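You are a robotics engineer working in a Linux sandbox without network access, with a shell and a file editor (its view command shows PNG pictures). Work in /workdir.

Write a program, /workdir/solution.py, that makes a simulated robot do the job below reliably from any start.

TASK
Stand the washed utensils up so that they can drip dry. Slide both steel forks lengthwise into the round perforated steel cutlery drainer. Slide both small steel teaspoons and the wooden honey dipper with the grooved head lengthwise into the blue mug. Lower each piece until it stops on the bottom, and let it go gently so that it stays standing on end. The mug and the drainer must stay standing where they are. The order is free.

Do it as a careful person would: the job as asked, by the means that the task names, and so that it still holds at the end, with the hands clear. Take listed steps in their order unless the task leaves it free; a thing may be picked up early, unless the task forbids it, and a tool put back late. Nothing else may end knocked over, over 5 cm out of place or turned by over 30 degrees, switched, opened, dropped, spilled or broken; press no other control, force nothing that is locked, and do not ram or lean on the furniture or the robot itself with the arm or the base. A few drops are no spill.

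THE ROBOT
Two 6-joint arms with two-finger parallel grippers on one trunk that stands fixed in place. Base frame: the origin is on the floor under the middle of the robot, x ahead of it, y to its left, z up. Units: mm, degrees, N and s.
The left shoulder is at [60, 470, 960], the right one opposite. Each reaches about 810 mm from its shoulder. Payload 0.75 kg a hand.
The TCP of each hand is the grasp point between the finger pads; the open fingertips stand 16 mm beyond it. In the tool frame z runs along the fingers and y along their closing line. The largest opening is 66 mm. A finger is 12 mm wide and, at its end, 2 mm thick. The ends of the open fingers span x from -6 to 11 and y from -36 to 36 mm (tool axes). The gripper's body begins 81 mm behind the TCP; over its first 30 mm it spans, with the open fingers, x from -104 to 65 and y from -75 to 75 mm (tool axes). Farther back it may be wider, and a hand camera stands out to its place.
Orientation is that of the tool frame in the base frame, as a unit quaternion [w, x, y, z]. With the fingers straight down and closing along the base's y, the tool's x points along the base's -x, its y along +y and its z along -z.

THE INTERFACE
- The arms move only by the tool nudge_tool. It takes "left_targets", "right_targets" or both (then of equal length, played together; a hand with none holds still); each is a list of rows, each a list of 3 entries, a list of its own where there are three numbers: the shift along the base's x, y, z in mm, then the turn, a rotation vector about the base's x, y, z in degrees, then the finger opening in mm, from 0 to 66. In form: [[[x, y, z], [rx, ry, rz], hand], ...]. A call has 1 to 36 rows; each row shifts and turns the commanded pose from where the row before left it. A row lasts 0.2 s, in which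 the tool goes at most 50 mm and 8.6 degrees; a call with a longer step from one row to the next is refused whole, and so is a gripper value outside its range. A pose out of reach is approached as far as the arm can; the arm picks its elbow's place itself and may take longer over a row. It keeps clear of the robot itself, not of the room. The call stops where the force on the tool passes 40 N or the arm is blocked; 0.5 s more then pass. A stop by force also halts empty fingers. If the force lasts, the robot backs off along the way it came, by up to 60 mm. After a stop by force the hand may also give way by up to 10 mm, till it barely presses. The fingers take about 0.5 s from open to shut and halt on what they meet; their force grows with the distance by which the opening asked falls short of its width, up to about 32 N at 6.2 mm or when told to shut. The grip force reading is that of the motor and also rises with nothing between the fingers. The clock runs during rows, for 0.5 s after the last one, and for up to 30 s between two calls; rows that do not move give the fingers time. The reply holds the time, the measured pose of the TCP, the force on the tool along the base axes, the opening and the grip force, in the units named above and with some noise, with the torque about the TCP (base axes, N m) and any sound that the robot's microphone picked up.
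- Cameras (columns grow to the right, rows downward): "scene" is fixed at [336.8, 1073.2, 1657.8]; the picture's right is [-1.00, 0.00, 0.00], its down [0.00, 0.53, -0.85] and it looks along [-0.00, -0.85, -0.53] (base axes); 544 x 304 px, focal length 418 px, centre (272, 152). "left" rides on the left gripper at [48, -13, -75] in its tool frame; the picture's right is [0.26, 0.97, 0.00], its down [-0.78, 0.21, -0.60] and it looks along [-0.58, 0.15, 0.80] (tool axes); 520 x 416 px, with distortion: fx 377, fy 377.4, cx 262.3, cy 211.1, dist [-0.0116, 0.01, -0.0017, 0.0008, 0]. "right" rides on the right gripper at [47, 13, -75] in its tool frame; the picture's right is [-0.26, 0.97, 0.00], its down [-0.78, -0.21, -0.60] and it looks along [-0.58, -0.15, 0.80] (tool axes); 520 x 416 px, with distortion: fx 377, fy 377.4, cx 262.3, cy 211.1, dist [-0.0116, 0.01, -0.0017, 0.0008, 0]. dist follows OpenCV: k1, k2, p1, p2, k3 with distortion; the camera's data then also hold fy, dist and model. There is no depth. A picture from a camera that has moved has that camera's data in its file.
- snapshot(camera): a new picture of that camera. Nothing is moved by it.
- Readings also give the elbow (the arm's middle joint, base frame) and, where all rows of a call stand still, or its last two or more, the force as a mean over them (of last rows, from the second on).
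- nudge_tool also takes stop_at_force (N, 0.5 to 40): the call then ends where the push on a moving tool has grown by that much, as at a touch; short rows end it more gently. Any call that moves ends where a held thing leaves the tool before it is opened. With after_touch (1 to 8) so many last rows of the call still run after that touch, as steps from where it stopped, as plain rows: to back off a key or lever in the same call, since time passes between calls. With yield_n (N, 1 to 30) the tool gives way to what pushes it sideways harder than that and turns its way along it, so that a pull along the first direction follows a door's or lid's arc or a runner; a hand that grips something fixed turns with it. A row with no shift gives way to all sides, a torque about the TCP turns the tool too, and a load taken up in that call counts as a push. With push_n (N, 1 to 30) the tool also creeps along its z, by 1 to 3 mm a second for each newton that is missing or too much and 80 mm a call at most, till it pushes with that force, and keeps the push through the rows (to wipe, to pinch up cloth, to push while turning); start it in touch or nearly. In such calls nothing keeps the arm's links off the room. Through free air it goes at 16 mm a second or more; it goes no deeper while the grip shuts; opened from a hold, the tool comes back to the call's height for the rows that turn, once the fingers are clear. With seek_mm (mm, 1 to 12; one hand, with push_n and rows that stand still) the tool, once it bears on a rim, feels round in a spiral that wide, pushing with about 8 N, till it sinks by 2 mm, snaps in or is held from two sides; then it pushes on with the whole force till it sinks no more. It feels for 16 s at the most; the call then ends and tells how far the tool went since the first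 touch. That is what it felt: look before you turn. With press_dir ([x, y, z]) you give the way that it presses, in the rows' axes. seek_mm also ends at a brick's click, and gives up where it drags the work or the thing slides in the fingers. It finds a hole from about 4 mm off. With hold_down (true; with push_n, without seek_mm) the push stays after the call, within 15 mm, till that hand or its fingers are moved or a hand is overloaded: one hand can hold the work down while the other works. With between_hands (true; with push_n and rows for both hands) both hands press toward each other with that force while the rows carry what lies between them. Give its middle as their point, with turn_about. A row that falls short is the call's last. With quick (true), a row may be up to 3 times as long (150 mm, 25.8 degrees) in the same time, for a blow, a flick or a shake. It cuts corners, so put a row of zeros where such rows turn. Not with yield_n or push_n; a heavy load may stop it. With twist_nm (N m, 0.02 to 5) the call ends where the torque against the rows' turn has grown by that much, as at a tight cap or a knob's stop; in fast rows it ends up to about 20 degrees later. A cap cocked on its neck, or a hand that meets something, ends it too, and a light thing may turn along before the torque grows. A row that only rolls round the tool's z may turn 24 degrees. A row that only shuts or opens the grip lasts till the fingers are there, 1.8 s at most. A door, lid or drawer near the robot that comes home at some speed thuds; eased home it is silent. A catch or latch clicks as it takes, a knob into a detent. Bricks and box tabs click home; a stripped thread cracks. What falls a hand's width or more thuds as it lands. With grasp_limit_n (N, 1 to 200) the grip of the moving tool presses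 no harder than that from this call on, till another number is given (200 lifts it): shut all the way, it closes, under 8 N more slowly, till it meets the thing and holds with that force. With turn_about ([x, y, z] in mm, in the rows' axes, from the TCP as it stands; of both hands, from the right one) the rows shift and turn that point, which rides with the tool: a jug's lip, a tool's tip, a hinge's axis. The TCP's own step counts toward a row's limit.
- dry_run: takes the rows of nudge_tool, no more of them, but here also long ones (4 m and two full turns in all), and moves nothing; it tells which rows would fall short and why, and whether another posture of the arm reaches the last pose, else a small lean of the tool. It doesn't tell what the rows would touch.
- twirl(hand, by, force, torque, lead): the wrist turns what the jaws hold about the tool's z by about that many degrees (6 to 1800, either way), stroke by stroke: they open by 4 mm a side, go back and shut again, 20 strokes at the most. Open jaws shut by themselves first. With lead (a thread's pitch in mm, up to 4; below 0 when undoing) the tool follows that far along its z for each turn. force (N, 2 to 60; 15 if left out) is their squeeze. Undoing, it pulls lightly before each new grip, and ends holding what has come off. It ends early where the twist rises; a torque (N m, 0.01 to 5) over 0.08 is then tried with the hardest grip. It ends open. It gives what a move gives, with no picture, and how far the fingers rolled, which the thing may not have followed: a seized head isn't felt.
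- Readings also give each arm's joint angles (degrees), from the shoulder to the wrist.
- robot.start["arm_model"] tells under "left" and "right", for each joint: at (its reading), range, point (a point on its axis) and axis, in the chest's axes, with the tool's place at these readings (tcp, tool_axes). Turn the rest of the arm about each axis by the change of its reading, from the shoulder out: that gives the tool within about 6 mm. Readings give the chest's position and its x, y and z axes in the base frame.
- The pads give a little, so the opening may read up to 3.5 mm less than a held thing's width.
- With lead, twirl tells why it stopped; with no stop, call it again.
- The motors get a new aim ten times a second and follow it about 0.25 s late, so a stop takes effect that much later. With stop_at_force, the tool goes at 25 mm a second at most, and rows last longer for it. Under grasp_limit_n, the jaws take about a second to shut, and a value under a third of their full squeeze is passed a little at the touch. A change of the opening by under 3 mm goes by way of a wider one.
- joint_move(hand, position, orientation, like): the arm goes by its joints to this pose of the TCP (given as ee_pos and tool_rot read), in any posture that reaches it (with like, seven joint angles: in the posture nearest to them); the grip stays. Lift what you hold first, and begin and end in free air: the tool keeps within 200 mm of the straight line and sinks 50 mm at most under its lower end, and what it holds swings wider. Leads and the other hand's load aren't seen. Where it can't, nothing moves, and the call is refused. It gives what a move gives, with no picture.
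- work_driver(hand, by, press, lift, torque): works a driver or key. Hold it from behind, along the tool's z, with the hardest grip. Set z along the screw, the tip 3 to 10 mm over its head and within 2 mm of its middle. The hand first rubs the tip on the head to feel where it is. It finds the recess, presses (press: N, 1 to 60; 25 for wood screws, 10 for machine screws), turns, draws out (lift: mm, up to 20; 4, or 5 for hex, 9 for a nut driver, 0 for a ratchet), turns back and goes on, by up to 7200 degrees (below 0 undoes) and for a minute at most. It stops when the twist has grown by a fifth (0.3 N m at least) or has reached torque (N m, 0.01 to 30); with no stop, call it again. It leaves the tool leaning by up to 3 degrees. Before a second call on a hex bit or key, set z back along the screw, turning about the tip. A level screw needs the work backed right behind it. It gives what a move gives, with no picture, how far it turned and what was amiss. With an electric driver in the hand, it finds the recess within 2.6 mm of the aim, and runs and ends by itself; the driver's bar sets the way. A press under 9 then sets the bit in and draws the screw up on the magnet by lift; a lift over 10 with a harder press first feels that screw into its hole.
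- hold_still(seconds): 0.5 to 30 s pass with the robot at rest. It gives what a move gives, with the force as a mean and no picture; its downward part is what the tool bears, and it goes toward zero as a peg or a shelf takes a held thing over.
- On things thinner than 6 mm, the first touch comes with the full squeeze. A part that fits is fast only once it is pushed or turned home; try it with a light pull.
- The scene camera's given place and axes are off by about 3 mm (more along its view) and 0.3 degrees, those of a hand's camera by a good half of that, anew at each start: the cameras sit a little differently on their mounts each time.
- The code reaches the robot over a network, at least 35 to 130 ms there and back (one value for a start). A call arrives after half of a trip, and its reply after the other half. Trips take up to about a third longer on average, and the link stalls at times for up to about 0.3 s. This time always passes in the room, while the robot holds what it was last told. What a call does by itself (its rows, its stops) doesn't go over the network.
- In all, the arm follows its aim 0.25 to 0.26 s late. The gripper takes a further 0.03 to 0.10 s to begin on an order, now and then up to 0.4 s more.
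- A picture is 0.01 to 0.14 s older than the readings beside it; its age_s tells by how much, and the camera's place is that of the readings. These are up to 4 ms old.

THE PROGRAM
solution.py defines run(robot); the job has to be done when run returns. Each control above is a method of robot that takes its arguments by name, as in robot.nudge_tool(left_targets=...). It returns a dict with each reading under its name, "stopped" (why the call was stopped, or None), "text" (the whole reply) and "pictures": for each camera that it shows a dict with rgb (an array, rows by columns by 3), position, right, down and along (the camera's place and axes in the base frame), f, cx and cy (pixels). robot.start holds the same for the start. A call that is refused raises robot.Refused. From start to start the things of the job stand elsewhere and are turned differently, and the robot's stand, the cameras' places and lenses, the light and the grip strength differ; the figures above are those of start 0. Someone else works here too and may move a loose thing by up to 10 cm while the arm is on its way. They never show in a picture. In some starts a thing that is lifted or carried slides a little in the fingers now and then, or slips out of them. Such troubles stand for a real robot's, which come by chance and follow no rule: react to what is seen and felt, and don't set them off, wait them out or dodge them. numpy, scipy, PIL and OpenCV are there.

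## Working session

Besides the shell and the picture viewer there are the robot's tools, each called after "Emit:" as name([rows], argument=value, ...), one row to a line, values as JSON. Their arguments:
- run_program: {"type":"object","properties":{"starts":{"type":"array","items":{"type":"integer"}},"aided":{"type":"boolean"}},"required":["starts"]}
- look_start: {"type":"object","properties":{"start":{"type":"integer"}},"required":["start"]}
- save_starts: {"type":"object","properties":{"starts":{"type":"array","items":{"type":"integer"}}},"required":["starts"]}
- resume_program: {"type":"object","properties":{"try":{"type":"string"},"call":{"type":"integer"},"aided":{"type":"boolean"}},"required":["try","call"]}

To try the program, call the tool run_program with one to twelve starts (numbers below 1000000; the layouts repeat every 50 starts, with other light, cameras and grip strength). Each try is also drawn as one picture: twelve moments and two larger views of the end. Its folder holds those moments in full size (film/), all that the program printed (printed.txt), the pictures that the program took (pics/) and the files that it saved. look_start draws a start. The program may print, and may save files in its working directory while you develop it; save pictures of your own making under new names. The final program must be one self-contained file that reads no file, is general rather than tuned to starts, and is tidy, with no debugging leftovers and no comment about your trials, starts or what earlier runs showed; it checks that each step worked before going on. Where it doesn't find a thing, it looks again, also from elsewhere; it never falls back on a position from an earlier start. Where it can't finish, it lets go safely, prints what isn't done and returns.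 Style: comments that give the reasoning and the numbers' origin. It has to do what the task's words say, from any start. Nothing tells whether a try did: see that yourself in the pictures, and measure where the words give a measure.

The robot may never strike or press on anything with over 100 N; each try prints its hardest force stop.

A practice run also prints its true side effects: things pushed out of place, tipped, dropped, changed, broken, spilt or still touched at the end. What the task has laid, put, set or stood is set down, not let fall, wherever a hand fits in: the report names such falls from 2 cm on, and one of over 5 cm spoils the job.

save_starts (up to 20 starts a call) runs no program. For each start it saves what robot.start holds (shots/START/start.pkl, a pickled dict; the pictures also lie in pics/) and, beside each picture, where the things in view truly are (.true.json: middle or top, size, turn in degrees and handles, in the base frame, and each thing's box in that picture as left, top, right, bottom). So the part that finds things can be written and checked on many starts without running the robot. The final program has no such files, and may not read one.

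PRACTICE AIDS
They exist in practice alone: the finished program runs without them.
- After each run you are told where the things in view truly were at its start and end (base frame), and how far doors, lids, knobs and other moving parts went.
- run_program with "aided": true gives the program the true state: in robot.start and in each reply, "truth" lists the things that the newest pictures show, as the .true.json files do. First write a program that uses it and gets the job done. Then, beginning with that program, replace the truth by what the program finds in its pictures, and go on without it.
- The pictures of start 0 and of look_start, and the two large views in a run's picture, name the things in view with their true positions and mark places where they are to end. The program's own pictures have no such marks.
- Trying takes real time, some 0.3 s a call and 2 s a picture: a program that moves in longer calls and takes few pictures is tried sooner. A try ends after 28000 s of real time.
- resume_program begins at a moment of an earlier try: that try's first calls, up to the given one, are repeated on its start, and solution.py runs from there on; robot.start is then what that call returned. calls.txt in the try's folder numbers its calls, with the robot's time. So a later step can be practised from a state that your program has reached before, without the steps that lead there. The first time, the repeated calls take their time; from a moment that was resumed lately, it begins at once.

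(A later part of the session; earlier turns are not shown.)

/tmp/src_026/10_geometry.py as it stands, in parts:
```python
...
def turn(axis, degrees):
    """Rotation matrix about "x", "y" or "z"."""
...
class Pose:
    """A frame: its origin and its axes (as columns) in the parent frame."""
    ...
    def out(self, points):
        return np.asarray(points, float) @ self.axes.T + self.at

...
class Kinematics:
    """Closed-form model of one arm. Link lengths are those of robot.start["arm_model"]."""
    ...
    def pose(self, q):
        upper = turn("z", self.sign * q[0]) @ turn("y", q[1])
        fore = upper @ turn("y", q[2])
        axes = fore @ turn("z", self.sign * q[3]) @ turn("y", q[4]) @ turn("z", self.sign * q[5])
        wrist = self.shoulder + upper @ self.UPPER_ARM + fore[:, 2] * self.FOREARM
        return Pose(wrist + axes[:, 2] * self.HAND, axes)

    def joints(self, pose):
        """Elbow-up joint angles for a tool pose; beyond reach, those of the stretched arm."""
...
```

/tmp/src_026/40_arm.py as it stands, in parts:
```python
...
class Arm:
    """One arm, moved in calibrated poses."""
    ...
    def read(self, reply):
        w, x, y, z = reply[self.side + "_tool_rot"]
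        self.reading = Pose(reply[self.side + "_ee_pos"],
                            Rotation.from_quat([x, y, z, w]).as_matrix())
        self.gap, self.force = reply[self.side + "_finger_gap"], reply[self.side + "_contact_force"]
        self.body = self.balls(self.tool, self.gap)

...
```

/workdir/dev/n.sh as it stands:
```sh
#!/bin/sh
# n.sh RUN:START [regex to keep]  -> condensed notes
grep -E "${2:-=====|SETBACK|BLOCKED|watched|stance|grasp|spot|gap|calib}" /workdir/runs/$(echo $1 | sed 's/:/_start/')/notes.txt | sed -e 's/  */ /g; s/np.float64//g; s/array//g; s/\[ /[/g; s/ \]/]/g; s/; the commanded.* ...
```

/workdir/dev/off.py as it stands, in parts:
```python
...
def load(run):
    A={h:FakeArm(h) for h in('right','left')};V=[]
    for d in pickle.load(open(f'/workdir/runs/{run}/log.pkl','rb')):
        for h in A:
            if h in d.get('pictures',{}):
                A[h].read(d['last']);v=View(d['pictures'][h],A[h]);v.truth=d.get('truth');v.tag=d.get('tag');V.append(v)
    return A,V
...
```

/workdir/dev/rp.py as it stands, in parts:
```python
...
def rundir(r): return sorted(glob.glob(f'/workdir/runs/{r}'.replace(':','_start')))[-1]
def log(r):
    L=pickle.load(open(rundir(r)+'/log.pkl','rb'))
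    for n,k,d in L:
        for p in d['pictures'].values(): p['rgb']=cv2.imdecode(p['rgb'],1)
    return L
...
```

```bash
cd /workdir; cat src/30_things.py
```

```text
# ---------------------------------------------------------------- finding the things

# Warmth (see View.warmth) less that of the worktop; a property of the material, not the light.
STEEL, BEECH, BAMBOO, BLUE = -0.12, 0.075, 0.18, -0.6


class Shape:
    """A utensil, measured in close-up pictures. Its frame has the origin under the handle's end,
    x toward the head and z up as it lies. Rows: x, half width, half thickness, height."""

    def __init__(self, name, warmth, grips, middles, rows):
        self.name, self.warmth, self.rows = name, warmth, np.array(rows, float)
        self.grips = grips  # x of grips that keep the fingers over the rim, the best first
        self.middles = middles  # likewise of grips by which it can be moved aside
        self.length = self.rows[-1, 0]
        self.flatness = 1 - self.rows[1, 2] / self.rows[1, 1]  # of the handle; 0 if it is round
        self.stations = np.linspace(0, self.length, 50)

    def face_down(self):
        """The same turned over, at the slope at which its weight rests lowest."""
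        x, wide, thick, height = self.rows.T
        heights = np.outer(np.linspace(-0.2, 0.2, 81), x) - height
        heights -= (heights - thick).min(axis=1, keepdims=True)
        height = heights[(heights @ (wide * np.gradient(x))).argmin()]
        return Shape(self.name, self.warmth, self.grips, self.middles,
                     np.column_stack([x, wide, thick, height]))

    def section(self, x):
        """Half width, half thickness and height at x."""
        return [np.interp(x, self.rows[:, 0], column) for column in self.rows.T[1:]]

    def spine(self, x=None):
        """Points on the middle line."""
        x = self.stations if x is None else np.asarray(x, float)
        return np.stack([x, 0 * x, self.section(x)[2]], axis=-1)

    @cached_property
    def balls(self):
        """Spheres (x, y, z, radius) along both edges and the middle, for clearances."""
        x = np.linspace(0, self.length, 21)
        wide, thick, height = self.section(x)
        return np.unique(np.vstack([np.column_stack([x, side * (wide - thick), height, thick])
                                    for side in (-1, 0, 1)]), axis=0)

    def outline(self, at, axes, eye):
        """Closed silhouettes as seen from eye, one for each of many poses."""
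        # The points crowd at both ends, which alone tell where the piece is lengthwise.
        x = np.append(self.stations[:-3], self.length - np.linspace(7, 0, 11))
        spine = self.spine(x) @ axes.transpose(0, 2, 1) + at[:, None]
        side = unit(np.cross(axes[:, :, 0], at - eye))
        away = np.cross(side, axes[:, :, 0])
        wide, thick, _ = self.section(x)
        reach = np.hypot(np.outer((side * axes[:, :, 1]).sum(1), wide),
                         np.outer((side * axes[:, :, 2]).sum(1), thick))[..., None]
        # Seen at a slant, the silhouette of a tapering part wanders round its cross-section.
        slant = (spine - eye) @ axes[:, :, :1] / ((spine - eye) @ away[..., None])
        sine = np.clip(np.gradient(thick, x)[:, None] * slant, -0.8, 0.8)
        spine = spine + thick[:, None] * sine * away[:, None]
        reach = reach * np.sqrt(1 - sine ** 2) * side[:, None]
        head, end = (np.linspace(0.7, -0.7, count)[:, None] for count in (5, 15))
        return np.concatenate([spine + reach, spine[:, -1:] + head * reach[:, -1:],
                               (spine - reach)[:, ::-1], spine[:, :1] - end * reach[:, :1]], axis=1)

    def stencils(self, yaw, cell):
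        """Plan-view kernels: the inside less a band around it, and the outline's direction."""
        half = int((self.length / 2 + 10) / cell)
        grid = np.mgrid[-half:half + 1, -half:half + 1].transpose(1, 2, 0) * cell
        x, y = grid @ level(yaw)[:2], np.abs(grid @ level(yaw + 90)[:2])
        outside = np.maximum(y - self.section(x + self.length / 2)[0], np.abs(x) - self.length / 2)
        inside = np.clip(0.5 - outside / cell, 0, 1)
        band = np.clip((3 - np.abs(outside - 5)) / cell, 0, 1)
        normal = np.gradient(inside, axis=0) + 1j * np.gradient(inside, axis=1)
        edge = normal * np.exp(1j * np.angle(normal)) / np.abs(normal).sum()
        return np.float32([inside / inside.sum() - band / band.sum(), edge.real, edge.imag])


FORK = Shape("fork", STEEL, (20, 14, 28, 36), (98, 113, 78, 58), [
    (0, 3.5, 1.5, 2), (4, 5.5, 1.5, 2), (30, 5.3, 1.5, 4), (80, 3.9, 1.5, 9.5), (106, 2.8, 1.5, 12),
    (112, 3.3, 1.5, 12), (120, 7.3, 1.5, 11), (132, 11, 1.5, 7), (145, 12.4, 1.5, 3),
    (160, 12.4, 1, 2), (178, 11.7, 1, 10), (195, 11, 1, 20)])
# Pinched at its high, thin neck, this one rolls on its bowl; so the lower places come first.
DEEP_SPOON = Shape("teaspoon", STEEL, (14, 20, 26), (45, 58, 70, 81), [
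    (0, 2, 1, 2), (3, 4.5, 1, 2), (40, 3.6, 1, 6), (62, 2.6, 1, 10), (84, 2.2, 1, 13),
    (92, 2.9, 1, 12.5), (97, 8.1, 2, 11), (105, 13.4, 4, 9), (115, 14.6, 4, 8), (125, 13, 4, 8),
    (134, 8.8, 2, 9), (140, 3, 1, 9)])
FLAT_SPOON = Shape("teaspoon", STEEL, (14, 20, 26), (70, 81, 56, 42), [
    (0, 2, 1, 2), (5, 4.3, 1, 2), (62, 4.6, 1, 2), (80, 6.4, 1, 2), (93, 9, 1, 3),
    (108, 13.7, 2, 4), (122, 15.5, 2, 4), (132, 13.5, 2, 4), (138, 8, 1, 5), (140, 3, 1, 5)])
DIPPER = Shape("honey dipper", BEECH, (22, 14, 30, 38), (79, 92, 63, 47), [
    (0, 3, 3, 4), (3, 3.7, 3.7, 4), (121, 3.7, 3.7, 11), (123, 9, 9, 11), (130, 12, 12, 12),
    (148, 12, 12, 13), (153, 8, 8, 13), (158, 3, 3, 13.5)])
SHAPES = [FORK, DEEP_SPOON, FLAT_SPOON, DIPPER]
FALLEN = [FORK.face_down(), DEEP_SPOON.face_down()]  # the others look much alike either way up


class Piece:
    """A utensil at a pose, and how well the pictures bear that out."""

    def __init__(self, shape, pose, score=0.0):
        self.shape, self.pose, self.score = shape, pose, score
        self.spine = pose.out(shape.spine())
        self.middle = self.spine.mean(axis=0)

    def moved(self, by):
        return Piece(self.shape, by @ self.pose, self.score)

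    def balls(self):
        return np.column_stack([self.pose.out(self.shape.balls[:, :3]), self.shape.balls[:, 3]])

    def lowest(self):
        return (self.balls() @ [0, 0, 1, -1]).min()

    def hand(self, x, tilt=0.0, roll=0.0):
        """The hand that straddles the lying piece at x, fingertips on the worktop."""
        axes, grip = hand_axes(bearing(self.pose.axes[:, 0]), tilt, roll), self.shape.spine(x)
        return Pose(self.pose.out(grip) - axes[:, 2] * (grip[2] / axes[2, 2] + FINGERTIP), axes)

    def overlaps(self, other):
        """Whether two finds are the same thing; crossing ones share less than half their length."""
        return np.mean(cdist(self.spine, other.spine).min(axis=1) < 14) > 0.5


def outline_score(views, outline, blur):
    """How well closed 3-d outlines lie on edges of their own direction: 0 by chance, 1 at best.

    outline(eye) gives an array of candidates by points by 3."""
    total = seen = 0.0
    for view in views:
        camera = view.camera()
        pixels = view.pixels(outline(camera.at), camera)
        field = view.sample(view.edges[blur], pixels)
        u, v = np.moveaxis(np.roll(pixels, 1, axis=1) - np.roll(pixels, -1, axis=1), 2, 0)
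        total += (((v * v - u * u) * field[..., 0] - 2 * u * v * field[..., 1])
                  / (u * u + v * v + 1e-9)).mean(axis=1)
        seen += field[..., 2].mean(axis=1)
    return total / (seen + 0.3)  # a glimpse of a short arc must not win


def fit_outline(views, outline, start, steps, doubt=lambda x: 0.0):
    """Narrowing grid search over the numbers x of outline(x, eye); gives x and its score.

    doubt(x) is taken off the score of unlikely numbers."""
    grid = np.array(list(itertools.product(*([0, -step, step] if step else [0] for step in steps))))
    x = np.array(start, float)
    if not views:
        return x, 0.0
    for blur, shrink in zip(np.repeat(BLURS, 3), (1, 1, 0.7, 0.5, 0.5, 0.35, 0.25, 0.15, 0.1)):
        tries = x + grid * shrink
        scores = outline_score(views, partial(outline, tries), blur) - doubt(tries)
        x = tries[scores.argmax()]
    return x, float(scores.max())


def search_outline(views, outline, grid, steps, count, doubt=lambda x: 0.0):
    """The best of so many fits, begun at the best rows of a grid that are well apart."""
    if not views:
        return grid[0], 0.0
    scores = np.concatenate([outline_score(views, partial(outline, part), BLURS[1]) - doubt(part)
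                             for part in np.array_split(grid, len(grid) // 2000 + 1)])
    fits = []
    for _ in range(count):
        guess = grid[scores.argmax()]
        scores[(np.abs(grid - guess) <= 4 * np.array(steps)).all(axis=1)] = -1
        fits.append(fit_outline(views, outline, guess, steps, doubt))
    note("   fits", *[f"{x} {score:.2f}" for x, score in sorted(fits, key=lambda fit: -fit[1])[:3]])
    return max(fits, key=lambda fit: fit[1])


def fit_hanging(views, held, tool):
    """Fits a piece in the pinch of a tool that is at that pose, give or take 9 mm sideways.
    It may have slid along its length, swung about the closing line or rolled over.

    Gives the piece in tool axes, and how far aside the tool seems to be."""
    grip, along = held.spine[np.abs(held.spine[:, 0]).argmin()], held.pose.axes[:, 0]

    def poses(x):
        # x: the tool's shift in x and y, then the slide, the swing and the roll.
        swing = from_rotvec(x[:, 3:4] * [0, 1, 0]) @ from_rotvec(x[:, 4:] * along)
        slid = held.pose.at - grip + x[:, 2:3] * along
        return grip + times(swing, slid), swing @ held.pose.axes

    def outline(x, eye):
        at, axes = poses(x)
        return held.shape.outline(tool.out(at) + x[:, :3] * [1, 1, 0], tool.axes @ axes, eye)

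    def doubt(x):  # the list holds what a sound grip may be off by
        return 0.01 * np.log1p((x / [4, 4, 6, 4, 30]) ** 2).sum(axis=1)

    aside = np.arange(-9, 10, 3.0)
    grid = itertools.product(aside, aside, (-10, 0, 10, 20), range(-50, 51, 2), (-90, 0, 90, 180))
    x, score = search_outline(views, outline, np.array(list(grid)), [1.5, 1.5, 2, 1, 0], 5, doubt)
    return (Piece(held.shape, Pose(*(part[0] for part in poses(x[None]))), score),
            x[:3] * [1, 1, 0])


def seeing(views, points):
    """Those views that show at least a third of the points."""
    return [view for view in views
            if view.sample(view.free, view.pixels(points[None])).mean() > 0.33]


def fit_lying(views, shape, middle, yaw, known=False):
    """Fits a piece that lies flat about there. If that pose is known from earlier views, its
    height is kept, and a shift has to pay for itself with a better fit."""

    def poses(x):
        axes = Rotation.from_euler("z", x[:, 3:], degrees=True).as_matrix()
        return x[:, :3] - axes[:, :, 0] * shape.length / 2, axes

    def doubt(x):
        if known:
            return 0.01 * np.log1p(((x[:, :3] - middle) ** 2).sum(axis=1) / 2 ** 2)
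        return 0.02 * np.maximum(0, COUNTER - 2 - x[:, 2])  # nothing lies under the worktop

    x, score = fit_outline(views, lambda x, eye: shape.outline(*poses(x), eye),
                           [*middle, yaw], [2.5, 2.5, 0 if known else 3, 2], doubt)
    return Piece(shape, Pose(*(part[0] for part in poses(x[None]))), score)


class Plan:
    """The worktop from above: per cell the median warmth of all views, less the wood's.

    What lies flat comes out sharp; what is tall falls elsewhere in each view and fades."""

    CELL = 2.0
    UNSEEN = -0.3  # stands in as the warmth of cells that no view shows; cold like the floor

    def __init__(self, views, vessels):
        low, high = REACH
        x, y = np.mgrid[low[0]:high[0]:self.CELL, low[1]:high[1]:self.CELL]
        self.views, self.points = views, np.dstack([x, y, np.full_like(x, COUNTER + 6)])
        layers, edges = [], 0j
        for view in views:
            pixels = view.pixels(self.points)
            field = view.edges[BLURS[1]].copy()
            for vessel in vessels:
                cv2.fillConvexPoly(field, cv2.convexHull(np.int32(view.pixels(vessel.hull()))), 0)
            field = view.sample(field, pixels)
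            layers.append(np.ma.array(view.sample(view.warmth, pixels) - view.arm.wood,
                                      mask=field[..., 2] < 0.99))
            # The chain rule carries each edge's normal from the picture into the plan.
            normal = np.sqrt(field[..., 0] + 1j * field[..., 1])
            dx, dy = ((step * normal.conj()).real for step in np.gradient(pixels @ [1, 1j]))
            edges += np.abs(normal) ** 2 * np.exp(2j * np.arctan2(dy, dx))
        layers = np.ma.stack(layers)
        self.warmth = np.ma.median(layers, axis=0).filled(self.UNSEEN)
        self.edges = edges / (layers.count(axis=0) + 0.5)

    def morph(self, mask, how, width):
        size = int(width / self.CELL) | 1
        kernel = cv2.getStructuringElement(cv2.MORPH_ELLIPSE, (size, size))
        return cv2.morphologyEx(np.uint8(mask), how, kernel) > 0

    @cached_property
    def bare(self):
        """Cells that are nearer to the wood's warmth than to that of any piece."""
        return self.morph(np.abs(cv2.blur(self.warmth, (3, 3))) < 0.045, cv2.MORPH_OPEN, 10)

    @cached_property
    def worktop(self):
        """Bare wood and what lies on it or over its edge, but no broad patch (sink, floor)."""
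        broad = self.morph(self.warmth < 0.4 * STEEL, cv2.MORPH_OPEN, 50)
        return self.morph(self.bare, cv2.MORPH_DILATE, 60) & ~self.morph(broad, cv2.MORPH_DILATE, 6)

    def corner(self):
        """The worktop's front left corner, within 10 mm; stray patches of wood colour are ignored."""
        x, y, _ = self.points[self.bare].T
        return np.array([np.percentile(x, 1), np.percentile(y, 99) + 10, COUNTER])

    def likeness(self, warmth):
        """1 where a cell of the worktop has that colour, 0 on wood and off the worktop."""
        near, weight = (cv2.GaussianBlur(np.float32(layer), (0, 0), 15 / self.CELL)
                        for layer in (self.warmth * self.bare, self.bare))
        share = (self.warmth - near / (weight + 0.02)) / warmth
        return np.clip(1.6 * share - 0.2, 0, 1) * self.worktop * (self.warmth < 0.75 * BAMBOO)

    def candidates(self, shape, count):
        """The few places where colour and edges fit a shape best, as (colour, middle, yaw)."""
        maps = np.float32([self.likeness(shape.warmth), self.edges.real, self.edges.imag])
        best, colours, yaws = np.zeros(maps.shape)
        for yaw in range(0, 360, 4):
            colour, *edge = (cv2.filter2D(layer, -1, stencil, borderType=cv2.BORDER_CONSTANT)
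                             for layer, stencil in zip(maps, shape.stencils(yaw, self.CELL)))
            score = (colour + 5 * sum(edge)) * self.worktop  # blurred edges reach only 0.25
            better = score > best
            best[better], colours[better], yaws[better] = score[better], colour[better], yaw
        for _ in range(count):
            cell = np.unravel_index(best.argmax(), best.shape)
            yield colours[cell], np.append(self.points[cell][:2], COUNTER), yaws[cell]
            offset = (self.points - self.points[cell]) @ turn("z", yaws[cell])
            best[(np.abs(offset[..., 0]) < shape.length / 2) & (np.abs(offset[..., 1]) < 12)] = 0

    def pieces(self, shapes):
        """Everything that looks like a utensil, likeliest first, each by its best-fitting shape."""
        finds, kept, off_worktop = [], [], self.distances(self.worktop)
        for shape in shapes:
            for colour, middle, yaw in self.candidates(shape, 7):
                if colour > 0.25:  # steel mirrors the wood, so only a part of it need look cold
                    line = middle + np.outer(shape.stations - shape.length / 2, level(yaw))
                    finds.append(fit_lying(seeing(self.views, line), shape, middle, yaw))
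                    finds[-1].score *= (colour * np.mean(off_worktop(finds[-1].spine) < 15)) ** 0.5
        # A spoon's outline also fits a part of a fork, so the longer shape gets a slight lead.
        for piece in sorted(finds, key=lambda piece: -piece.score * piece.shape.length ** 0.3):
            if piece.score > 0.2 and not any(piece.overlaps(other) for other in kept):
                kept.append(piece)
        return kept

    def distances(self, mask):
        """A function that gives the horizontal distance of points from the masked cells."""
        field = self.CELL * (distance_transform_edt(~mask) - distance_transform_edt(mask))
        if not mask.any():
            field[:] = 1000.0

        def distance(points):
            cells = np.rint((points[..., :2] - self.points[0, 0, :2]) / self.CELL).astype(int)
            cells = np.clip(cells, 0, np.array(mask.shape) - 1)
            return field[cells[..., 0], cells[..., 1]]

        return distance

    @cached_property
    def rack(self):
        """Footprint of the bamboo dish rack with all that lies behind it; None unless the outer
        corners of both its feet, 240 mm apart, are seen. Its taller parts smear out behind them."""
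        bamboo = self.morph(self.warmth > 0.75 * BAMBOO, cv2.MORPH_OPEN, 6)
        _, patches = cv2.connectedComponents(np.uint8(self.morph(bamboo, cv2.MORPH_DILATE, 12)))
        areas = np.bincount(patches.ravel(), bamboo.ravel()) * self.CELL ** 2
        points = self.points[bamboo & (areas[patches] > 1000)]  # more than the dipper's head
        if not len(points):
            return None
        feet = points[points[:, 0] < points[:, 0].min() + 100]
        left, right = (feet[(feet @ level(toward)).argmax()] for toward in (135, -135))
        note("rack", np.linalg.norm(left - right), bearing(left - right) - 90, (left + right) / 2)
        if abs(np.linalg.norm(left - right) - 240) > 30:
            return None
        offset = (self.points - (left + right) / 2) @ turn("z", bearing(left - right) - 90)
        # The upper rails overhang the feet by about 10 mm.
        return np.maximum.accumulate((offset[..., 0] > -12) & (np.abs(offset[..., 1]) < 133))


class Vessel:
    """The mug or the drainer: an upright cylinder that is found by its rim."""

    def __init__(self, name, radius, height, depth, wanted):
        self.name, self.radius, self.inside = name, radius, radius - 2.5
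        self.height, self.depth = height, depth
        self.wanted = wanted  # names of the pieces that belong in it
        self.ring = radius * level(np.arange(0, 360, 7.5))
        self.rim = None  # middle of the opening
        self.seen_by = None  # the arm whose camera measured the rim last
        self.handle = None  # bearing of a blue handle
        self.contents = []  # pieces, placed relative to the rim

    def hull(self):
        return self.rim + np.vstack([self.ring, self.ring - self.height * UP])

    def find(self, views):
        """The rim's middle, or None. Clutter scores up to 0.25, so a rim at a new place has to
        reach 0.31, and one where it was seen before less."""
        known = self.rim is not None
        low, high = (self.rim - 120, self.rim + 120) if known else REACH
        heights = self.rim[2] + np.array([-6, 0, 6]) if known else [COUNTER + self.height]
        grid = np.array(list(itertools.product(
            np.arange(low[0], high[0], 4), np.arange(low[1], high[1], 4), heights)))

        def doubt(x):
            return 0.12 * (np.tanh(((x - self.rim) ** 2).sum(axis=1) / 30 ** 2) if known else 1)

        rim, score = search_outline(views, lambda x, eye: x[:, None] + self.ring,
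                                    grid, [3, 3, 3], 3, doubt)
        return rim if score > 0.19 else None

    def changes(self, pairs, tools):
        """Views of what moved with a hand that went from each of those poses to the next between
        a pair of pictures. Each camera is up to 6 mm off; it is put right by the rim it shows."""
        for pair, poses in zip(pairs, zip(tools, tools[1:])):
            rim = self.find(pair)
            if rim is not None:
                sight = unit(rim - pair[0].camera().at)
                across = np.cross(sight, np.cross(self.rim - rim, sight))
                for view, other, pose in zip(pair, pair[::-1], poses):
                    yield view.against(other, (tools[0] @ pose.inverse()).shifted(across))

    def fit_standing(self, views, piece):
        """Fits a piece that stands head down in the vessel, most likely as it did before."""
        shape = piece.shape
        # At a lean of 20 degrees, 1.07 times the depth lies between the bottom and the rim.
        tip, rest = shape.spine([shape.length, shape.length - 1.07 * self.depth])
        own = frame(unit(rest - tip), UP)

        def poses(x):
            # x: the foot's place and its height over the bottom, where the handle passes the
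            # rim's level, and the roll about the line between the two.
            foot = x[:, :3] - self.depth * UP
            along = unit(np.insert(x[:, 3:5], 2, 0, axis=1) - foot)
            side = unit(np.cross(UP, along))
            roll = from_rotvec(x[:, 5:] * [1, 0, 0])
            axes = np.stack([along, side, np.cross(along, side)], axis=2) @ roll @ own.T
            return foot - axes @ tip, axes

        def outline(x, eye):
            eye = eye - self.rim
            points = shape.outline(*poses(x), eye)
            through = points + (eye - points) * (points[..., 2:] / (points[..., 2:] - eye[2]))
            hidden = (points[..., 2] < 0) & (np.linalg.norm(through, axis=2) > self.inside - 2)
            return self.rim + np.where(hidden[..., None], 0, points)  # such points score nothing

        def doubt(x):
            at, axes = poses(x)
            moved = np.linalg.norm(at - piece.pose.at, axis=1) + np.linalg.norm(
                at + axes @ tip - piece.spine[-1], axis=1)
            return 0.06 * np.tanh(moved / 50) + 0.003 * np.abs(x[:, 2])

        grid = np.array([(*foot, 0, *(self.inside - 2) * level(turned)[:2], roll)
                         for foot in disc(self.inside - 4, self.inside / 5)[:, :2]
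                         for turned in range(0, 360, 4) for roll in (0, 90, 180)])
        x, score = search_outline(views, outline, grid, [3, 3, 1.5, 1, 1, 20], 3, doubt)
        return Piece(shape, Pose(*(part[0] for part in poses(x[None]))), score)

    def find_contents(self, views):
        """Refits the pieces, the plainest first; its edges then cannot be taken for another's."""
        left, self.contents = self.contents, []
        while left:
            before, piece = max(((piece, self.fit_standing(views, piece)) for piece in left),
                                key=lambda pair: pair[1].score)
            left.remove(before)
            self.contents.append(piece)
            at, axes = piece.pose.at[None] + self.rim, piece.pose.axes[None]
            views = [view.without(piece.shape.outline(at, axes, view.camera().at)[0])
                     for view in views]

    def find_handle(self, views):
        """The handle is where a column 32 mm outside the wall looks blue from all sides."""
        bearings = np.arange(0, 360, 5.0)
        columns = (self.rim + (self.radius + 32) * level(bearings)[:, None]
                   - np.outer([30, 38, 46], UP))
        blue = bare = 0.0
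        for view in views:
            pixels = view.pixels(columns)
            warmth = view.sample(view.warmth, pixels) - view.arm.wood
            blue += view.sample(view.free, pixels) * (warmth < 0.7 * BLUE)
            bare += view.sample(view.free, pixels) * (warmth > 0.4 * STEEL)
        self.handle = bearings[gaussian_filter1d((blue - bare).sum(1), 1.5, mode="wrap").argmax()]

    def distance(self, points):
        """From the vessel taken as solid, with its handle and what stands in it."""
        offset = points - self.rim
        aside = np.linalg.norm(offset[:, :2], axis=1) - self.radius
        if self.handle is not None:
            ear = offset - (self.radius + 20) * level(self.handle)
            aside = np.minimum(aside, np.linalg.norm(ear[:, :2], axis=1) - 18)
        above = offset[:, 2]
        distance = np.where((aside > 0) & (above > 0), np.hypot(aside, above),
                            np.maximum(aside, above))
        for piece in self.contents:
            distance = np.minimum(distance, cdist(offset, piece.spine[:25:3]).min(axis=1) - 4)
        return distance


def wood_warmth(views):
    """The worktop's warmth in one camera: it fills most of the brighter half of the survey."""
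    light = np.concatenate([view.logs[view.free > 0][::20, 0] for view in views])
    warmth = np.concatenate([view.warmth[view.free > 0][::20] for view in views])
    return float(np.median(warmth[light > np.percentile(light, 70)]))
```

```bash
cd /workdir; cd dev; cat q3.py; cat relf.py; cat tl.py; ls ../runs | tail -60 | tr '\n' ' '
```

```text
"per-call pose + truth of named things: q3.py RUN from to name"
from rp import *
r=sys.argv[1];L=pickle.load(open(rundir(r)+'/log.pkl','rb'));A,V=rebuild(r);a=A['right'];T=None
for i in range(1,int(sys.argv[3])):
    n,k,d=L[i]
    if n!='snapshot':
        for b in A.values(): b.read(d)
        a=A['left' if 'left_targets' in k else 'right']
    if i<int(sys.argv[2]): continue
    h=min(A.values(),key=lambda b:b.gap);T=h.model.pose(h.model.joints(h.reading)+h.errors[:6])
    U=[t for t in d.get('truth') or [] if 'centre' in t and t['name'] in sys.argv[4:] and np.linalg.norm(T.at-t['centre'])<130]
    print(i,n[:4],k.get('camera',a.side)[0],T.at,'z',(T.axes[:,2]*100).round(),'gap',h.gap,*[(t['name'][:5],[int(x) for x in t['centre']],int(t['yaw']),t['tilt'],T.into(t['centre']).round().tolist()) for t in U],d.get('stopped') or '')
"forks that move after their release: relf.py 022 ..."
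from rp import *
R=[r[14:] for a in sys.argv[1:] for r in sorted(glob.glob('/workdir/runs/'+a.replace(':','_start')+'*' * (':' not in a)))];ok=[]
for r in R:
    L=pickle.load(open(rundir(r)+'/log.pkl','rb'));N=open(rundir(r)+'/notes.txt').read()
    ST=[(int(a),b) for a,b in re.findall(r'\[(\d+)\] stance \S+ (.*)',N)];F=[]
    for i,(n,k,d) in enumerate(L):
        T=[t for t in d.get('truth') or [] if t['name']=='fork' and 'centre' in t and 960<t['centre'][2]<1012]
        if n=='nudge_tool' and 'right_targets' in k and 5<k['right_targets'][0][2]<20 and d['right_ee_pos'][2]>1050 and d['right_ee_pos'][0]>430:
            P=[t for t in L[i-1][2]['truth'] if t['name']=='fork' and 'centre' in t and 960<t['centre'][2]<1015 and all(np.linalg.norm(f['c']-t['centre'])>4 for f in F)]
            if P: F.append(dict(i=i,c=np.array(P[0]['centre']),ev=[],t=P[0]['tilt']))
        if len(T)==len(F) or len(F)==1 and T:
            for f in sorted(F,key=lambda f:min([np.linalg.norm(f['c']-t['centre']) for t in T])):
                t=min(T,key=lambda t:np.linalg.norm(f['c']-t['centre']));T.remove(t)
                if np.linalg.norm(f['c']-t['centre'])>14: f['ev'].append(f"+{i-f['i']}:{np.int32(t['centre']-f['c']).tolist()} t{t['tilt']}")
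                f['c']=np.array(t['centre'])
    for j,f in enumerate(F):
        s=[b for a,b in ST if a<f['i']][-1]
        if f['ev']: print(r,j,f['i'],s[:52],'t',f['t'],*f['ev'])
        else: ok.append('/'.join(s.split()[1:4:2]))
print(Counter(ok))
"final tilt of each piece per run: tl.py 022 020 .."
from rp import *
R=[r[14:] for a in sys.argv[1:] for r in sorted(glob.glob('/workdir/runs/'+a.replace(':','_start')+'*' * (':' not in a)))]
for r in R:
    L=pickle.load(open(rundir(r)+'/log.pkl','rb'));last={}
    for n,k,d in L:
        T=[t for t in d.get('truth') or [] if 'centre' in t]
        for nm in('fork','teaspoon','small spoon','honey dipper'):
            U=[(int(t['centre'][2]),t.get('tilt')) for t in T if t['name']==nm]
            if len(U)==(2 if nm=='fork' else 1): last[nm]=U
    print(r,*[f"{k[:5]}{v}" for k,v in last.items()])
019_start20 019_start21 019_start23 019_start24 019_start6 020_start20 020_start21 020_start23 020_start26 020_start27 020_start28 020_start29 020_start30 021_start19 021_start20 021_start28 022_start31 022_start32 022_start34 022_start35 022_start36 022_start37 022_start38 022_start39 023_start23 023_start29 023_start40 023_start41 023_start42 023_start43 023_start45 023_start46 023_start48 024_start34 024_start38 024_start41 025_start2 025_start20 025_start43 025_start44 025_start45 025_start46 025_start49 025_start9 026_start43 026_start51 026_start53 026_start81 026_start82 026_start9 026_start94 026_start99 027_start57 027_start62 027_start65 027_start73 027_start83 027_start89 027_start97 027_start99 
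```

```bash
cd /workdir/dev; python3 q3.py 027:65 78 96 fork 2>&1 | cut -c1-260
```

```text
78 nudg r [ 668.1 -175.7 1188.5] z [51. 84. 20.] gap 10.0 ('fork', [665, -166, 1130], 96, 100, [-59.0, 0.0, -5.0]) 
79 nudg r [ 666.  -175.1 1175.6] z [51. 83. 21.] gap 10.0 ('fork', [664, -165, 1117], 94, 100, [-59.0, 1.0, -5.0]) 
80 nudg r [ 667.9 -174.7 1104.3] z [51. 84. 20.] gap 10.0 ('fork', [665, -165, 1046], 96, 100, [-59.0, 0.0, -5.0]) 
81 nudg r [ 667.3 -174.2 1084.2] z [51. 84. 20.] gap 10.0 ('fork', [665, -164, 1026], 97, 100, [-59.0, 1.0, -4.0]) 
82 nudg r [ 669.8 -176.2 1071.6] z [51. 84. 21.] gap 10.0 ('fork', [667, -166, 1013], 96, 100, [-59.0, 1.0, -5.0]) 
83 nudg r [ 669.9 -176.5 1070. ] z [51. 84. 21.] gap 10.0 ('fork', [667, -166, 1012], 96, 100, [-59.0, 0.0, -5.0]) 
84 nudg r [ 669.5 -176.6 1067. ] z [51. 84. 21.] gap 10.0 ('fork', [667, -166, 1008], 96, 100, [-60.0, 1.0, -5.0]) 
85 nudg r [ 669.6 -176.6 1064.2] z [51. 83. 21.] gap 10.0 ('fork', [667, -166, 1005], 96, 100, [-60.0, 1.0, -5.0]) 
86 nudg r [ 669.4 -176.7 1061.2] z [51. 83. 21.] gap 10.0 ('fork', [667, -166, 1003], 96, 100, [-59.0, 1.0, -4.0]) 
87 nudg r [ 669.2 -176.9 1061. ] z [51. 83. 21.] gap 10.0 ('fork', [667, -166, 1003], 96, 100, [-59.0, 1.0, -4.0]) 
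88 nudg r [ 669.3 -177.4 1060.8] z [51. 83. 21.] gap 10.0 ('fork', [667, -166, 1002], 96, 100, [-60.0, 1.0, -4.0]) 
89 nudg r [ 669.3 -177.5 1060.6] z [51. 83. 21.] gap 10.0 ('fork', [667, -166, 1002], 96, 100, [-60.0, 1.0, -4.0]) 
90 nudg r [ 669.3 -177.5 1060.6] z [51. 83. 22.] gap 10.0 ('fork', [667, -166, 1002], 96, 101, [-60.0, 1.0, -4.0]) 
91 nudg r [ 669.4 -177.6 1060.6] z [51. 83. 21.] gap 10.0 ('fork', [667, -166, 1002], 96, 101, [-60.0, 1.0, -4.0]) 
92 nudg r [ 669.3 -177.3 1059. ] z [51. 83. 21.] gap 13.8 ('fork', [694, -127, 995], -150, 73, [-74.0, 6.0, 41.0]) 
93 nudg r [ 669.4 -177.3 1058.7] z [51. 83. 21.] gap 24.0 ('fork', [694, -127, 995], -150, 73, [-74.0, 6.0, 41.0]) 
94 nudg r [ 650.1 -207.8 1065.2] z [51. 84. 20.] gap 24.0 ('fork', [694, -127, 995], -150, 73, [-87.0, 8.0, 76.0]) 
95 nudg r [ 599.9 -188.4 1198.6] z [ 43.  69. -58.] gap 65.9 
```

```bash
cd /workdir/dev; ./n.sh 027:65 'stance|inspected|sink|watched|=====' 200 | head -24; python3 - <<'E'
import pickle,glob
L=pickle.load(open('/workdir/runs/027_start65/log.pkl','rb'))
for i in (91,92,96,98,100):
    print(i,L[i][0])
    for t in L[i][2].get('truth') or []:
        if any(k in t['name'] for k in('fork','drainer','pot','utensil','caddy','spatula','ladle')): print('  ',{k:v for k,v in t.items() if k not in('box','boxes')})
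E
```

```text
[39] ===== fork right [397.6 -223.9 906.4] 0.47
[45] inspected drainer [663.2 -120.2 1032.8] None []
[56] sink [11. 7.6 5.2 3.4 0.9 -0.3 -0.3] [1.2 -1.6 -0.3] 3.69
[60] stance -1 12 150 0 9 [-19.8 6.4 0.] 26.35 508.76 9.36 19.35 5.59
[60] stance 1 60 210 0 9 [-0. -20.8 0.] 26.35 482.51 9.36 20.14 5.03
[61] stance 1.0 60 210 0 9 [-0. -20.8 0.] 26.35 482.51 9.36 20.14 4.43
[73] watched 2 [-0.3 1.8 -0.] 0.39 [6.1 -0. -5.8]
[73] stance 1.0 60 240 -16 9 [-1.4 -21.5 0.] 26.11 480.78 5.97 14.94 11.87
[88] sink [12.8 11.2 8.2 5.4 2.4 2.2 2.] [0.1 -2.7 2.] 4.16
[100] inspected drainer [663.5 -120.4 1032.2] None [('fork', 0.25, ([35.8, 3.6, -41.9]))]
[100] ===== fork right [468.6 -227.2 906.] 0.39
[111] sink [11. 8.6 6. 3.5 1.5 0.5 0.4] [-0.4 -0.1 0.4] 4.39
[115] stance -1 12 180 0 9 [-21.8 -4.6 0.] 29.05 14.09 14.22 19.75 1.79
[115] stance 1 48 180 -8 9 [-19.1 -12.2 0.] 26.35 10.35 14.22 19.07 2.66
[116] stance -1.0 12 180 0 9 [-21.8 -4.6 0.] 29.05 14.09 14.22 19.75 1.05
[128] watched 2 [2.2 -1.6 0.] 0.26 [-6.8 16.8 17.7]
[139] sink [9.9 8.1 6.1 5. 2.7 1.4 0.7 0.6] [-0.1 -0.7 0.6] 8.25
[181] ===== teaspoon left [455.3 287.8 902.4] 0.46
[187] inspected mug [444.4 -51.2 994.] 170.0 []
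[199] sink [12.8 9.5 6.5 3.4 1.1 -1.8 -1.8 -1.9] [-0.6 1.6 -1.9] 2.81
[201] stance -1 -36 30 0 15 [5.2 -0.6 0.] 12.07 459.09 6.37 10.22 5.87
[201] stance 1 -84 0 0 15 [0.4 -3.4 0.] 17.02 484.04 6.08 26.95 4.81
[202] stance 1.0 -84 0 0 15 [0.4 -3.4 0.] 17.02 484.04 6.08 26.95 4.54
[214] watched 2 [-0.2 0.9 0.] 0.37 [-2.9 -0. -5.2]
91 nudge_tool
   {'name': 'fork', 'centre': [667.0, -166.0, 1002.0], 'size': [195.0, 25.0, 22.0], 'yaw': 96.0, 'tilt': 101, 'foot_top_z': [904.0, 1101.0], 'handles': [[669.0, -170.0, 1030.0]]}
   {'name': 'cutlery drainer', 'top': [660.0, -128.0, 903.0], 'size': [72.0, 72.0], 'yaw': -90.0}
   {'name': 'fork', 'centre': [466.0, -233.0, 911.0], 'size': [195.0, 25.0, 22.0], 'yaw': 83.0, 'tilt': 0, 'foot_top_z': [900.0, 922.0], 'handles': [[463.0, -260.0, 907.0]]}
   {'name': 'nylon fork', 'centre': [750.0, -114.0, 998.0], 'size': [36.0, 5.0, 194.0], 'yaw': -21.0, 'tilt': 15, 'foot_top_z': [904.0, 1093.0]}
   {'name': 'cutlery drainer', 'centre': [660.0, -129.0, 967.0], 'size': [114.0, 114.0, 135.0], 'yaw': -72.0, 'tilt': 0, 'foot_top_z': [900.0, 1035.0]}
   {'name': 'utensil pot', 'centre': [759.0, -88.0, 963.0], 'size': [90.0, 88.0, 125.0], 'yaw': -90.0, 'tilt': 0, 'foot_top_z': [900.0, 1025.0]}
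   {'name': 'wire caddy', 'centre': [834.0, -200.0, 982.0], 'size': [109.0, 109.0, 164.0], 'yaw': -90.0, 'tilt': 0, 'foot_top_z': [900.0, 1064.0]}
92 nudge_tool
   {'name': 'fork', 'centre': [694.0, -127.0, 995.0], 'size': [195.0, 25.0, 22.0], 'yaw': -150.0, 'tilt': 73, 'foot_top_z': [898.0, 1091.0], 'handles': [[704.0, -121.0, 1020.0]]}
   {'name': 'cutlery drainer', 'top': [660.0, -128.0, 903.0], 'size': [72.0, 72.0], 'yaw': -90.0}
   {'name': 'fork', 'centre': [466.0, -233.0, 911.0], 'size': [195.0, 25.0, 22.0], 'yaw': 83.0, 'tilt': 0, 'foot_top_z': [900.0, 922.0], 'handles': [[463.0, -260.0, 907.0]]}
   {'name': 'nylon fork', 'centre': [748.0, -102.0, 999.0], 'size': [36.0, 5.0, 194.0], 'yaw': -76.0, 'tilt': 15, 'foot_top_z': [902.0, 1095.0]}
   {'name': 'cutlery drainer', 'centre': [661.0, -129.0, 967.0], 'size': [114.0, 114.0, 135.0], 'yaw': -72.0, 'tilt': 0, 'foot_top_z': [900.0, 1035.0]}
   {'name': 'utensil pot', 'centre': [759.0, -88.0, 963.0], 'size': [90.0, 88.0, 125.0], 'yaw': -90.0, 'tilt': 0, 'foot_top_z': [900.0, 1025.0]}
   {'name': 'wire caddy', 'centre': [834.0, -200.0, 982.0], 'size': [109.0, 109.0, 164.0], 'yaw': -90.0, 'tilt': 0, 'foot_top_z': [900.0, 1064.0]}
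96 snapshot
   {'name': 'fork', 'centre': [694.0, -127.0, 995.0], 'size': [195.0, 25.0, 22.0], 'yaw': -150.0, 'tilt': 73, 'foot_top_z': [898.0, 1091.0], 'handles': [[704.0, -121.0, 1020.0]]}
   {'name': 'cutlery drainer', 'top': [660.0, -128.0, 903.0], 'size': [72.0, 72.0], 'yaw': -90.0}
   {'name': 'fork', 'centre': [466.0, -233.0, 911.0], 'size': [195.0, 25.0, 22.0], 'yaw': 83.0, 'tilt': 0, 'foot_top_z': [900.0, 922.0], 'handles': [[463.0, -260.0, 907.0]]}
   {'name': 'nylon fork', 'centre': [748.0, -102.0, 999.0], 'size': [36.0, 5.0, 194.0], 'yaw': -76.0, 'tilt': 15, 'foot_top_z': [902.0, 1095.0]}
   {'name': 'cutlery drainer', 'centre': [661.0, -129.0, 967.0], 'size': [114.0, 114.0, 135.0], 'yaw': -72.0, 'tilt': 0, 'foot_top_z': [900.0, 1035.0]}
98 snapshot
   {'name': 'fork', 'centre': [694.0, -127.0, 995.0], 'size': [195.0, 25.0, 22.0], 'yaw': -150.0, 'tilt': 73, 'foot_top_z': [898.0, 1091.0], 'handles': [[704.0, -121.0, 1020.0]]}
   {'name': 'cutlery drainer', 'top': [660.0, -128.0, 903.0], 'size': [72.0, 72.0], 'yaw': -90.0}
   {'name': 'fork', 'centre': [466.0, -233.0, 911.0], 'size': [195.0, 25.0, 22.0], 'yaw': 83.0, 'tilt': 0, 'foot_top_z': [900.0, 922.0], 'handles': [[463.0, -260.0, 907.0]]}
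   {'name': 'nylon fork', 'centre': [748.0, -102.0, 999.0], 'size': [36.0, 5.0, 194.0], 'yaw': -76.0, 'tilt': 15, 'foot_top_z': [902.0, 1095.0]}
   {'name': 'cutlery drainer', 'centre': [661.0, -129.0, 967.0], 'size': [114.0, 114.0, 135.0], 'yaw': -72.0, 'tilt': 0, 'foot_top_z': [900.0, 1035.0]}
   {'name': 'wire caddy', 'centre': [834.0, -200.0, 982.0], 'size': [109.0, 109.0, 164.0], 'yaw': -90.0, 'tilt': 0, 'foot_top_z': [900.0, 1064.0]}
100 snapshot
   {'name': 'fork', 'centre': [694.0, -127.0, 995.0], 'size': [195.0, 25.0, 22.0], 'yaw': -150.0, 'tilt': 73, 'foot_top_z': [898.0, 1091.0], 'handles': [[704.0, -121.0, 1020.0]]}
   {'name': 'cutlery drainer', 'top': [660.0, -128.0, 903.0], 'size': [72.0, 72.0], 'yaw': -90.0}
   {'name': 'fork', 'centre': [466.0, -233.0, 911.0], 'size': [195.0, 25.0, 22.0], 'yaw': 83.0, 'tilt': 0, 'foot_top_z': [900.0, 922.0], 'handles': [[463.0, -260.0, 907.0]]}
   {'name': 'nylon fork', 'centre': [748.0, -102.0, 999.0], 'size': [36.0, 5.0, 194.0], 'yaw': -76.0, 'tilt': 15, 'foot_top_z': [902.0, 1095.0]}
   {'name': 'cutlery drainer', 'centre': [661.0, -129.0, 967.0], 'size': [114.0, 114.0, 135.0], 'yaw': -72.0, 'tilt': 0, 'foot_top_z': [900.0, 1035.0]}
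```

```bash
cd /workdir/dev; time python3 relf.py 019 020 022 023 025 026 027 2>&1 | cut -c1-220
```

```text
019_start17 1 425 60 270 0 15 [10.5 -6.1  0. ] 20.17 8.61 11.57 23.27  t 95 +0:[-6, 14, -11] t68
019_start19 1 432 48 60 0 15 [-3.8 11.8  0. ] 17.33 14.85 17.06 16.93  t 88 +0:[30, -7, -5] t74
019_start21 1 465 12 120 -8 15 [-2.9 13.7  0. ] 20.36 10.41 17.33 17.6 t 102 +0:[40, -3, -5] t76 +6:[7, -13, -1] t75
020_start20 0 87 0 180 0 15 [-15.3   0.    0. ] 35.25 509.92 15.42 38 t 109 +112:[78, -3, -6] t71
020_start20 1 199 0 210 8 19 [-2.6 -9.6  0. ] 29.7 7.37 14.9 36.04 1.4 t 111 +0:[47, 24, -17] t58
022_start32 1 406 60 90 0 12 [-10.4   6.    0. ] 21.53 9.53 18.77 21.5 t 95 +0:[14, 22, -3] t81
022_start35 1 441 72 240 0 12 [ 8.4 -9.3  0. ] 25.8 7.54 13.92 17.62 1 t 100 +0:[6, 49, -7] t74
023_start23 1 223 84 240 0 12 [10.2 -7.4  0. ] 25.8 9.31 12.24 34.03 1 t 101 +0:[5, 37, -5] t76
023_start29 1 148 84 240 -8 9 [ 12.  -16.2   0. ] 24.28 6.86 3.88 28.2 t 101 +0:[-16, 53, -10] t68
023_start42 0 90 -12 180 -8 12 [-13.2   9.    0. ] 31.65 504.34 21.02 t 109 +44:[54, -10, -15] t60
023_start43 0 89 48 240 0 9 [  6.1 -18.7   0. ] 21.23 473.57 13.36 20 t 100 +0:[-5, 46, -19] t59
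023_start43 1 144 72 60 8 9 [-17.2  10.    0. ] 13.96 5.86 13.75 16.91 t 91 +0:[17, 17, -3] t79
023_start46 1 145 60 240 8 12 [11.3 -7.5  0. ] 22.1 6.78 15.51 35.47 1 t 102 +1:[12, 7, -3] t81
025_start20 1 146 84 180 0 9 [ -2.3 -22.2   0. ] 29.05 14.19 13.0 12.5 t 99 +0:[2, 57, -19] t59
027_start65 0 92 60 240 -16 9 [ -1.4 -21.5   0. ] 26.11 480.78 5.97 1 t 101 +0:[27, 39, -7] t73
027_start89 1 176 48 150 -8 9 [-21.2  -0.5   0. ] 24.22 9.79 18.87 22. t 102 +2:[53, -2, -18] t59
Counter({'180/9': 19, '180/15': 17, '210/9': 16, '150/9': 13, '180/12': 8, '210/12': 8, '150/12': 4, '240/15': 2, '120/12': 2, '120/15': 1, '150/15': 1, '210/19': 1, '210/15': 1})
real	0m7.073s
user	0m5.183s
sys	0m1.170s
```

```bash
cd /workdir/dev; cat rp.py | head -60; cat > cl.py <<'E'
"least height of the hand's spheres over the cloth per run, and how far the cloth moved"
from rp import *
R=[r[14:] for a in sys.argv[1:] for r in sorted(glob.glob('/workdir/runs/'+a.replace(':','_start')+'*' * (':' not in a)))]
for r in R:
    L=pickle.load(open(rundir(r)+'/log.pkl','rb'))
    C=[t for n,k,d in L for t in d.get('truth') or [] if 'cloth' in t['name'] and 'centre' in t]
    if not C: print(r,'no cloth'); continue
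    c=C[0];N=open(rundir(r)+'/notes.txt').read()
    m=re.findall(r'calibration \d+ \[(.*?)\] \[(.*?)\]',N)[-1];err=np.array(m[0].split(),float)
    a=Arm(type('R',(),dict(start=load_start(L)))(), 'right') if 0 else None
    K=Kinematics('right',L[0][2]);low=[]
    for i,(n,k,d) in enumerate(L):
        if n!='nudge_tool' or 'right_targets' not in k: continue
        w,x,y,z=d['right_tool_rot'];T=K.pose(K.joints(Pose(d['right_ee_pos'],Rotation.from_quat([x,y,z,w]).as_matrix()))+err[:6])
        p=T.out([-85,0,-106]);o=(p-c['centre'])@turn('z',c['yaw'])
        if p[2]<990 and p[0]>450: low.append((round(p[2]-28-900,1),i,np.int32(np.abs(o[:2])-np.array(c['size'][:2])/2).tolist(),d['right_contact_force'][2]))
    print(r,c['size'],c['foot_top_z'],np.round(np.array(C[-1]['centre'])-c['centre']),C[-1]['yaw']-c['yaw'],min(low) if low else None)
E
python3 cl.py 020 022 023 025 026 027 2>&1 | cut -c1-200
```

```text
"logs of dev builds: L=log('010_start0'); arms,views=rebuild(run) gives {index:View} with the run's calibration"
from off import *
import off,re,os
def rundir(r): return sorted(glob.glob(f'/workdir/runs/{r}'.replace(':','_start')))[-1]
def log(r):
    L=pickle.load(open(rundir(r)+'/log.pkl','rb'))
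    for n,k,d in L:
        for p in d['pictures'].values(): p['rgb']=cv2.imdecode(p['rgb'],1)
    return L
def rebuild(r):
    L=log(r);A={h:FakeArm(h) for h in('right','left')};V={}
    for i,(n,k,d) in enumerate(L):
        if n=='snapshot':
            if k['camera'] in A: v=V[i]=View(d['pictures'][k['camera']],A[k['camera']]);v.truth=d.get('truth');v.i=i
        else:
            for a in A.values(): a.read(d)
    S=list(V.values())[:sum(map(len,SURVEY.values()))];f=rundir(r)+'/err2.pkl'
    for h in A: A[h].wood=wood_warmth([v for v in S if v.arm is A[h]])
    if not os.path.exists(f):
        Calibration(list(A.values()),S).solve();pickle.dump({h:A[h].errors for h in A},open(f,'wb'))
    for h,e in pickle.load(open(f,'rb')).items(): A[h].errors=e
    return A,V
def draw(v,im,P,c=(0,255,0),closed=True): cv2.polylines(im,[np.int32(np.clip(v.pixels(P),-9e3,9e3)*8)],closed,c,1,cv2.LINE_AA,3)
def drawp(v,im,p,c=(0,255,0)): draw(v,im,p.shape.outline(p.pose.at[None],p.pose.axes[None],v.camera().at)[0],c)
def bgr(v): return v.rgb[...,::-1].copy()
if __name__=='__main__':
    L=log(sys.argv[1]);I=[]
    for a in sys.argv[4:]:
        a=[int(x) for x in a.split('-')];I+=[i for i in range(a[0],min(len(L),a[-1]+1)) if L[i][0]=='snapshot']
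    sheet([list(L[i][2]['pictures'].values())[0]['rgb'][...,::-1] for i in I],'/workdir/v/a.png',int(sys.argv[2]),float(sys.argv[3]),I)
Traceback (most recent call last):
  File "/workdir/dev/cl.py", line 15, in <module>
    p=T.out([-85,0,-106]);o=(p-c['centre'])@turn('z',c['yaw'])
                                                     ~^^^^^^^
KeyError: 'yaw'
```

```bash
cd /workdir/dev; python3 - <<'E'
import pickle
L=pickle.load(open('/workdir/runs/027_start65/log.pkl','rb'))
C=[t for n,k,d in L for t in d.get('truth') or [] if 'cloth' in t['name']]
print(C[0]);print(C[-1])
E
cat ../runs/027_start65/../027_start65/printed.txt | head; ls ../runs/027_start65 ../runs/027_start65/film
```

```text
{'name': 'dish cloth', 'centre': [667.0, -264.0, 910.0], 'corners': [[767.0, -294.0, 913.0], [759.0, -219.0, 915.0], [566.0, -220.0, 903.0], [574.0, -318.0, 912.0]], 'top_z': 926.0, 'own_corners': [[566.0, -220.0, 903.0], [574.0, -318.0, 912.0], [764.0, -280.0, 919.0], [762.0, -234.0, 903.0]], 'lies_open': 0.39}
{'name': 'dish cloth', 'centre': [667.0, -264.0, 910.0], 'corners': [[767.0, -294.0, 913.0], [759.0, -219.0, 915.0], [566.0, -220.0, 903.0], [574.0, -318.0, 912.0]], 'top_z': 926.0, 'own_corners': [[566.0, -220.0, 903.0], [574.0, -318.0, 912.0], [764.0, -280.0, 919.0], [762.0, -234.0, 903.0]], 'lies_open': 0.39}
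Setback: the fork is not seen to be held as it was gripped.
A fork was set down in the drainer, but does not show plainly there.
All five pieces were stood up.
../runs/027_start65:
calls.txt
err2.pkl
film
film.png
log.pkl
notes.txt
pics
printed.txt
solution.py

../runs/027_start65/film:
00_0s.png
01_41s.png
02_87s.png
03_132s.png
04_202s.png
05_257s.png
06_356s.png
07_448s.png
08_625s.png
09_871s.png
10_968s.png
11_1082s.png
```

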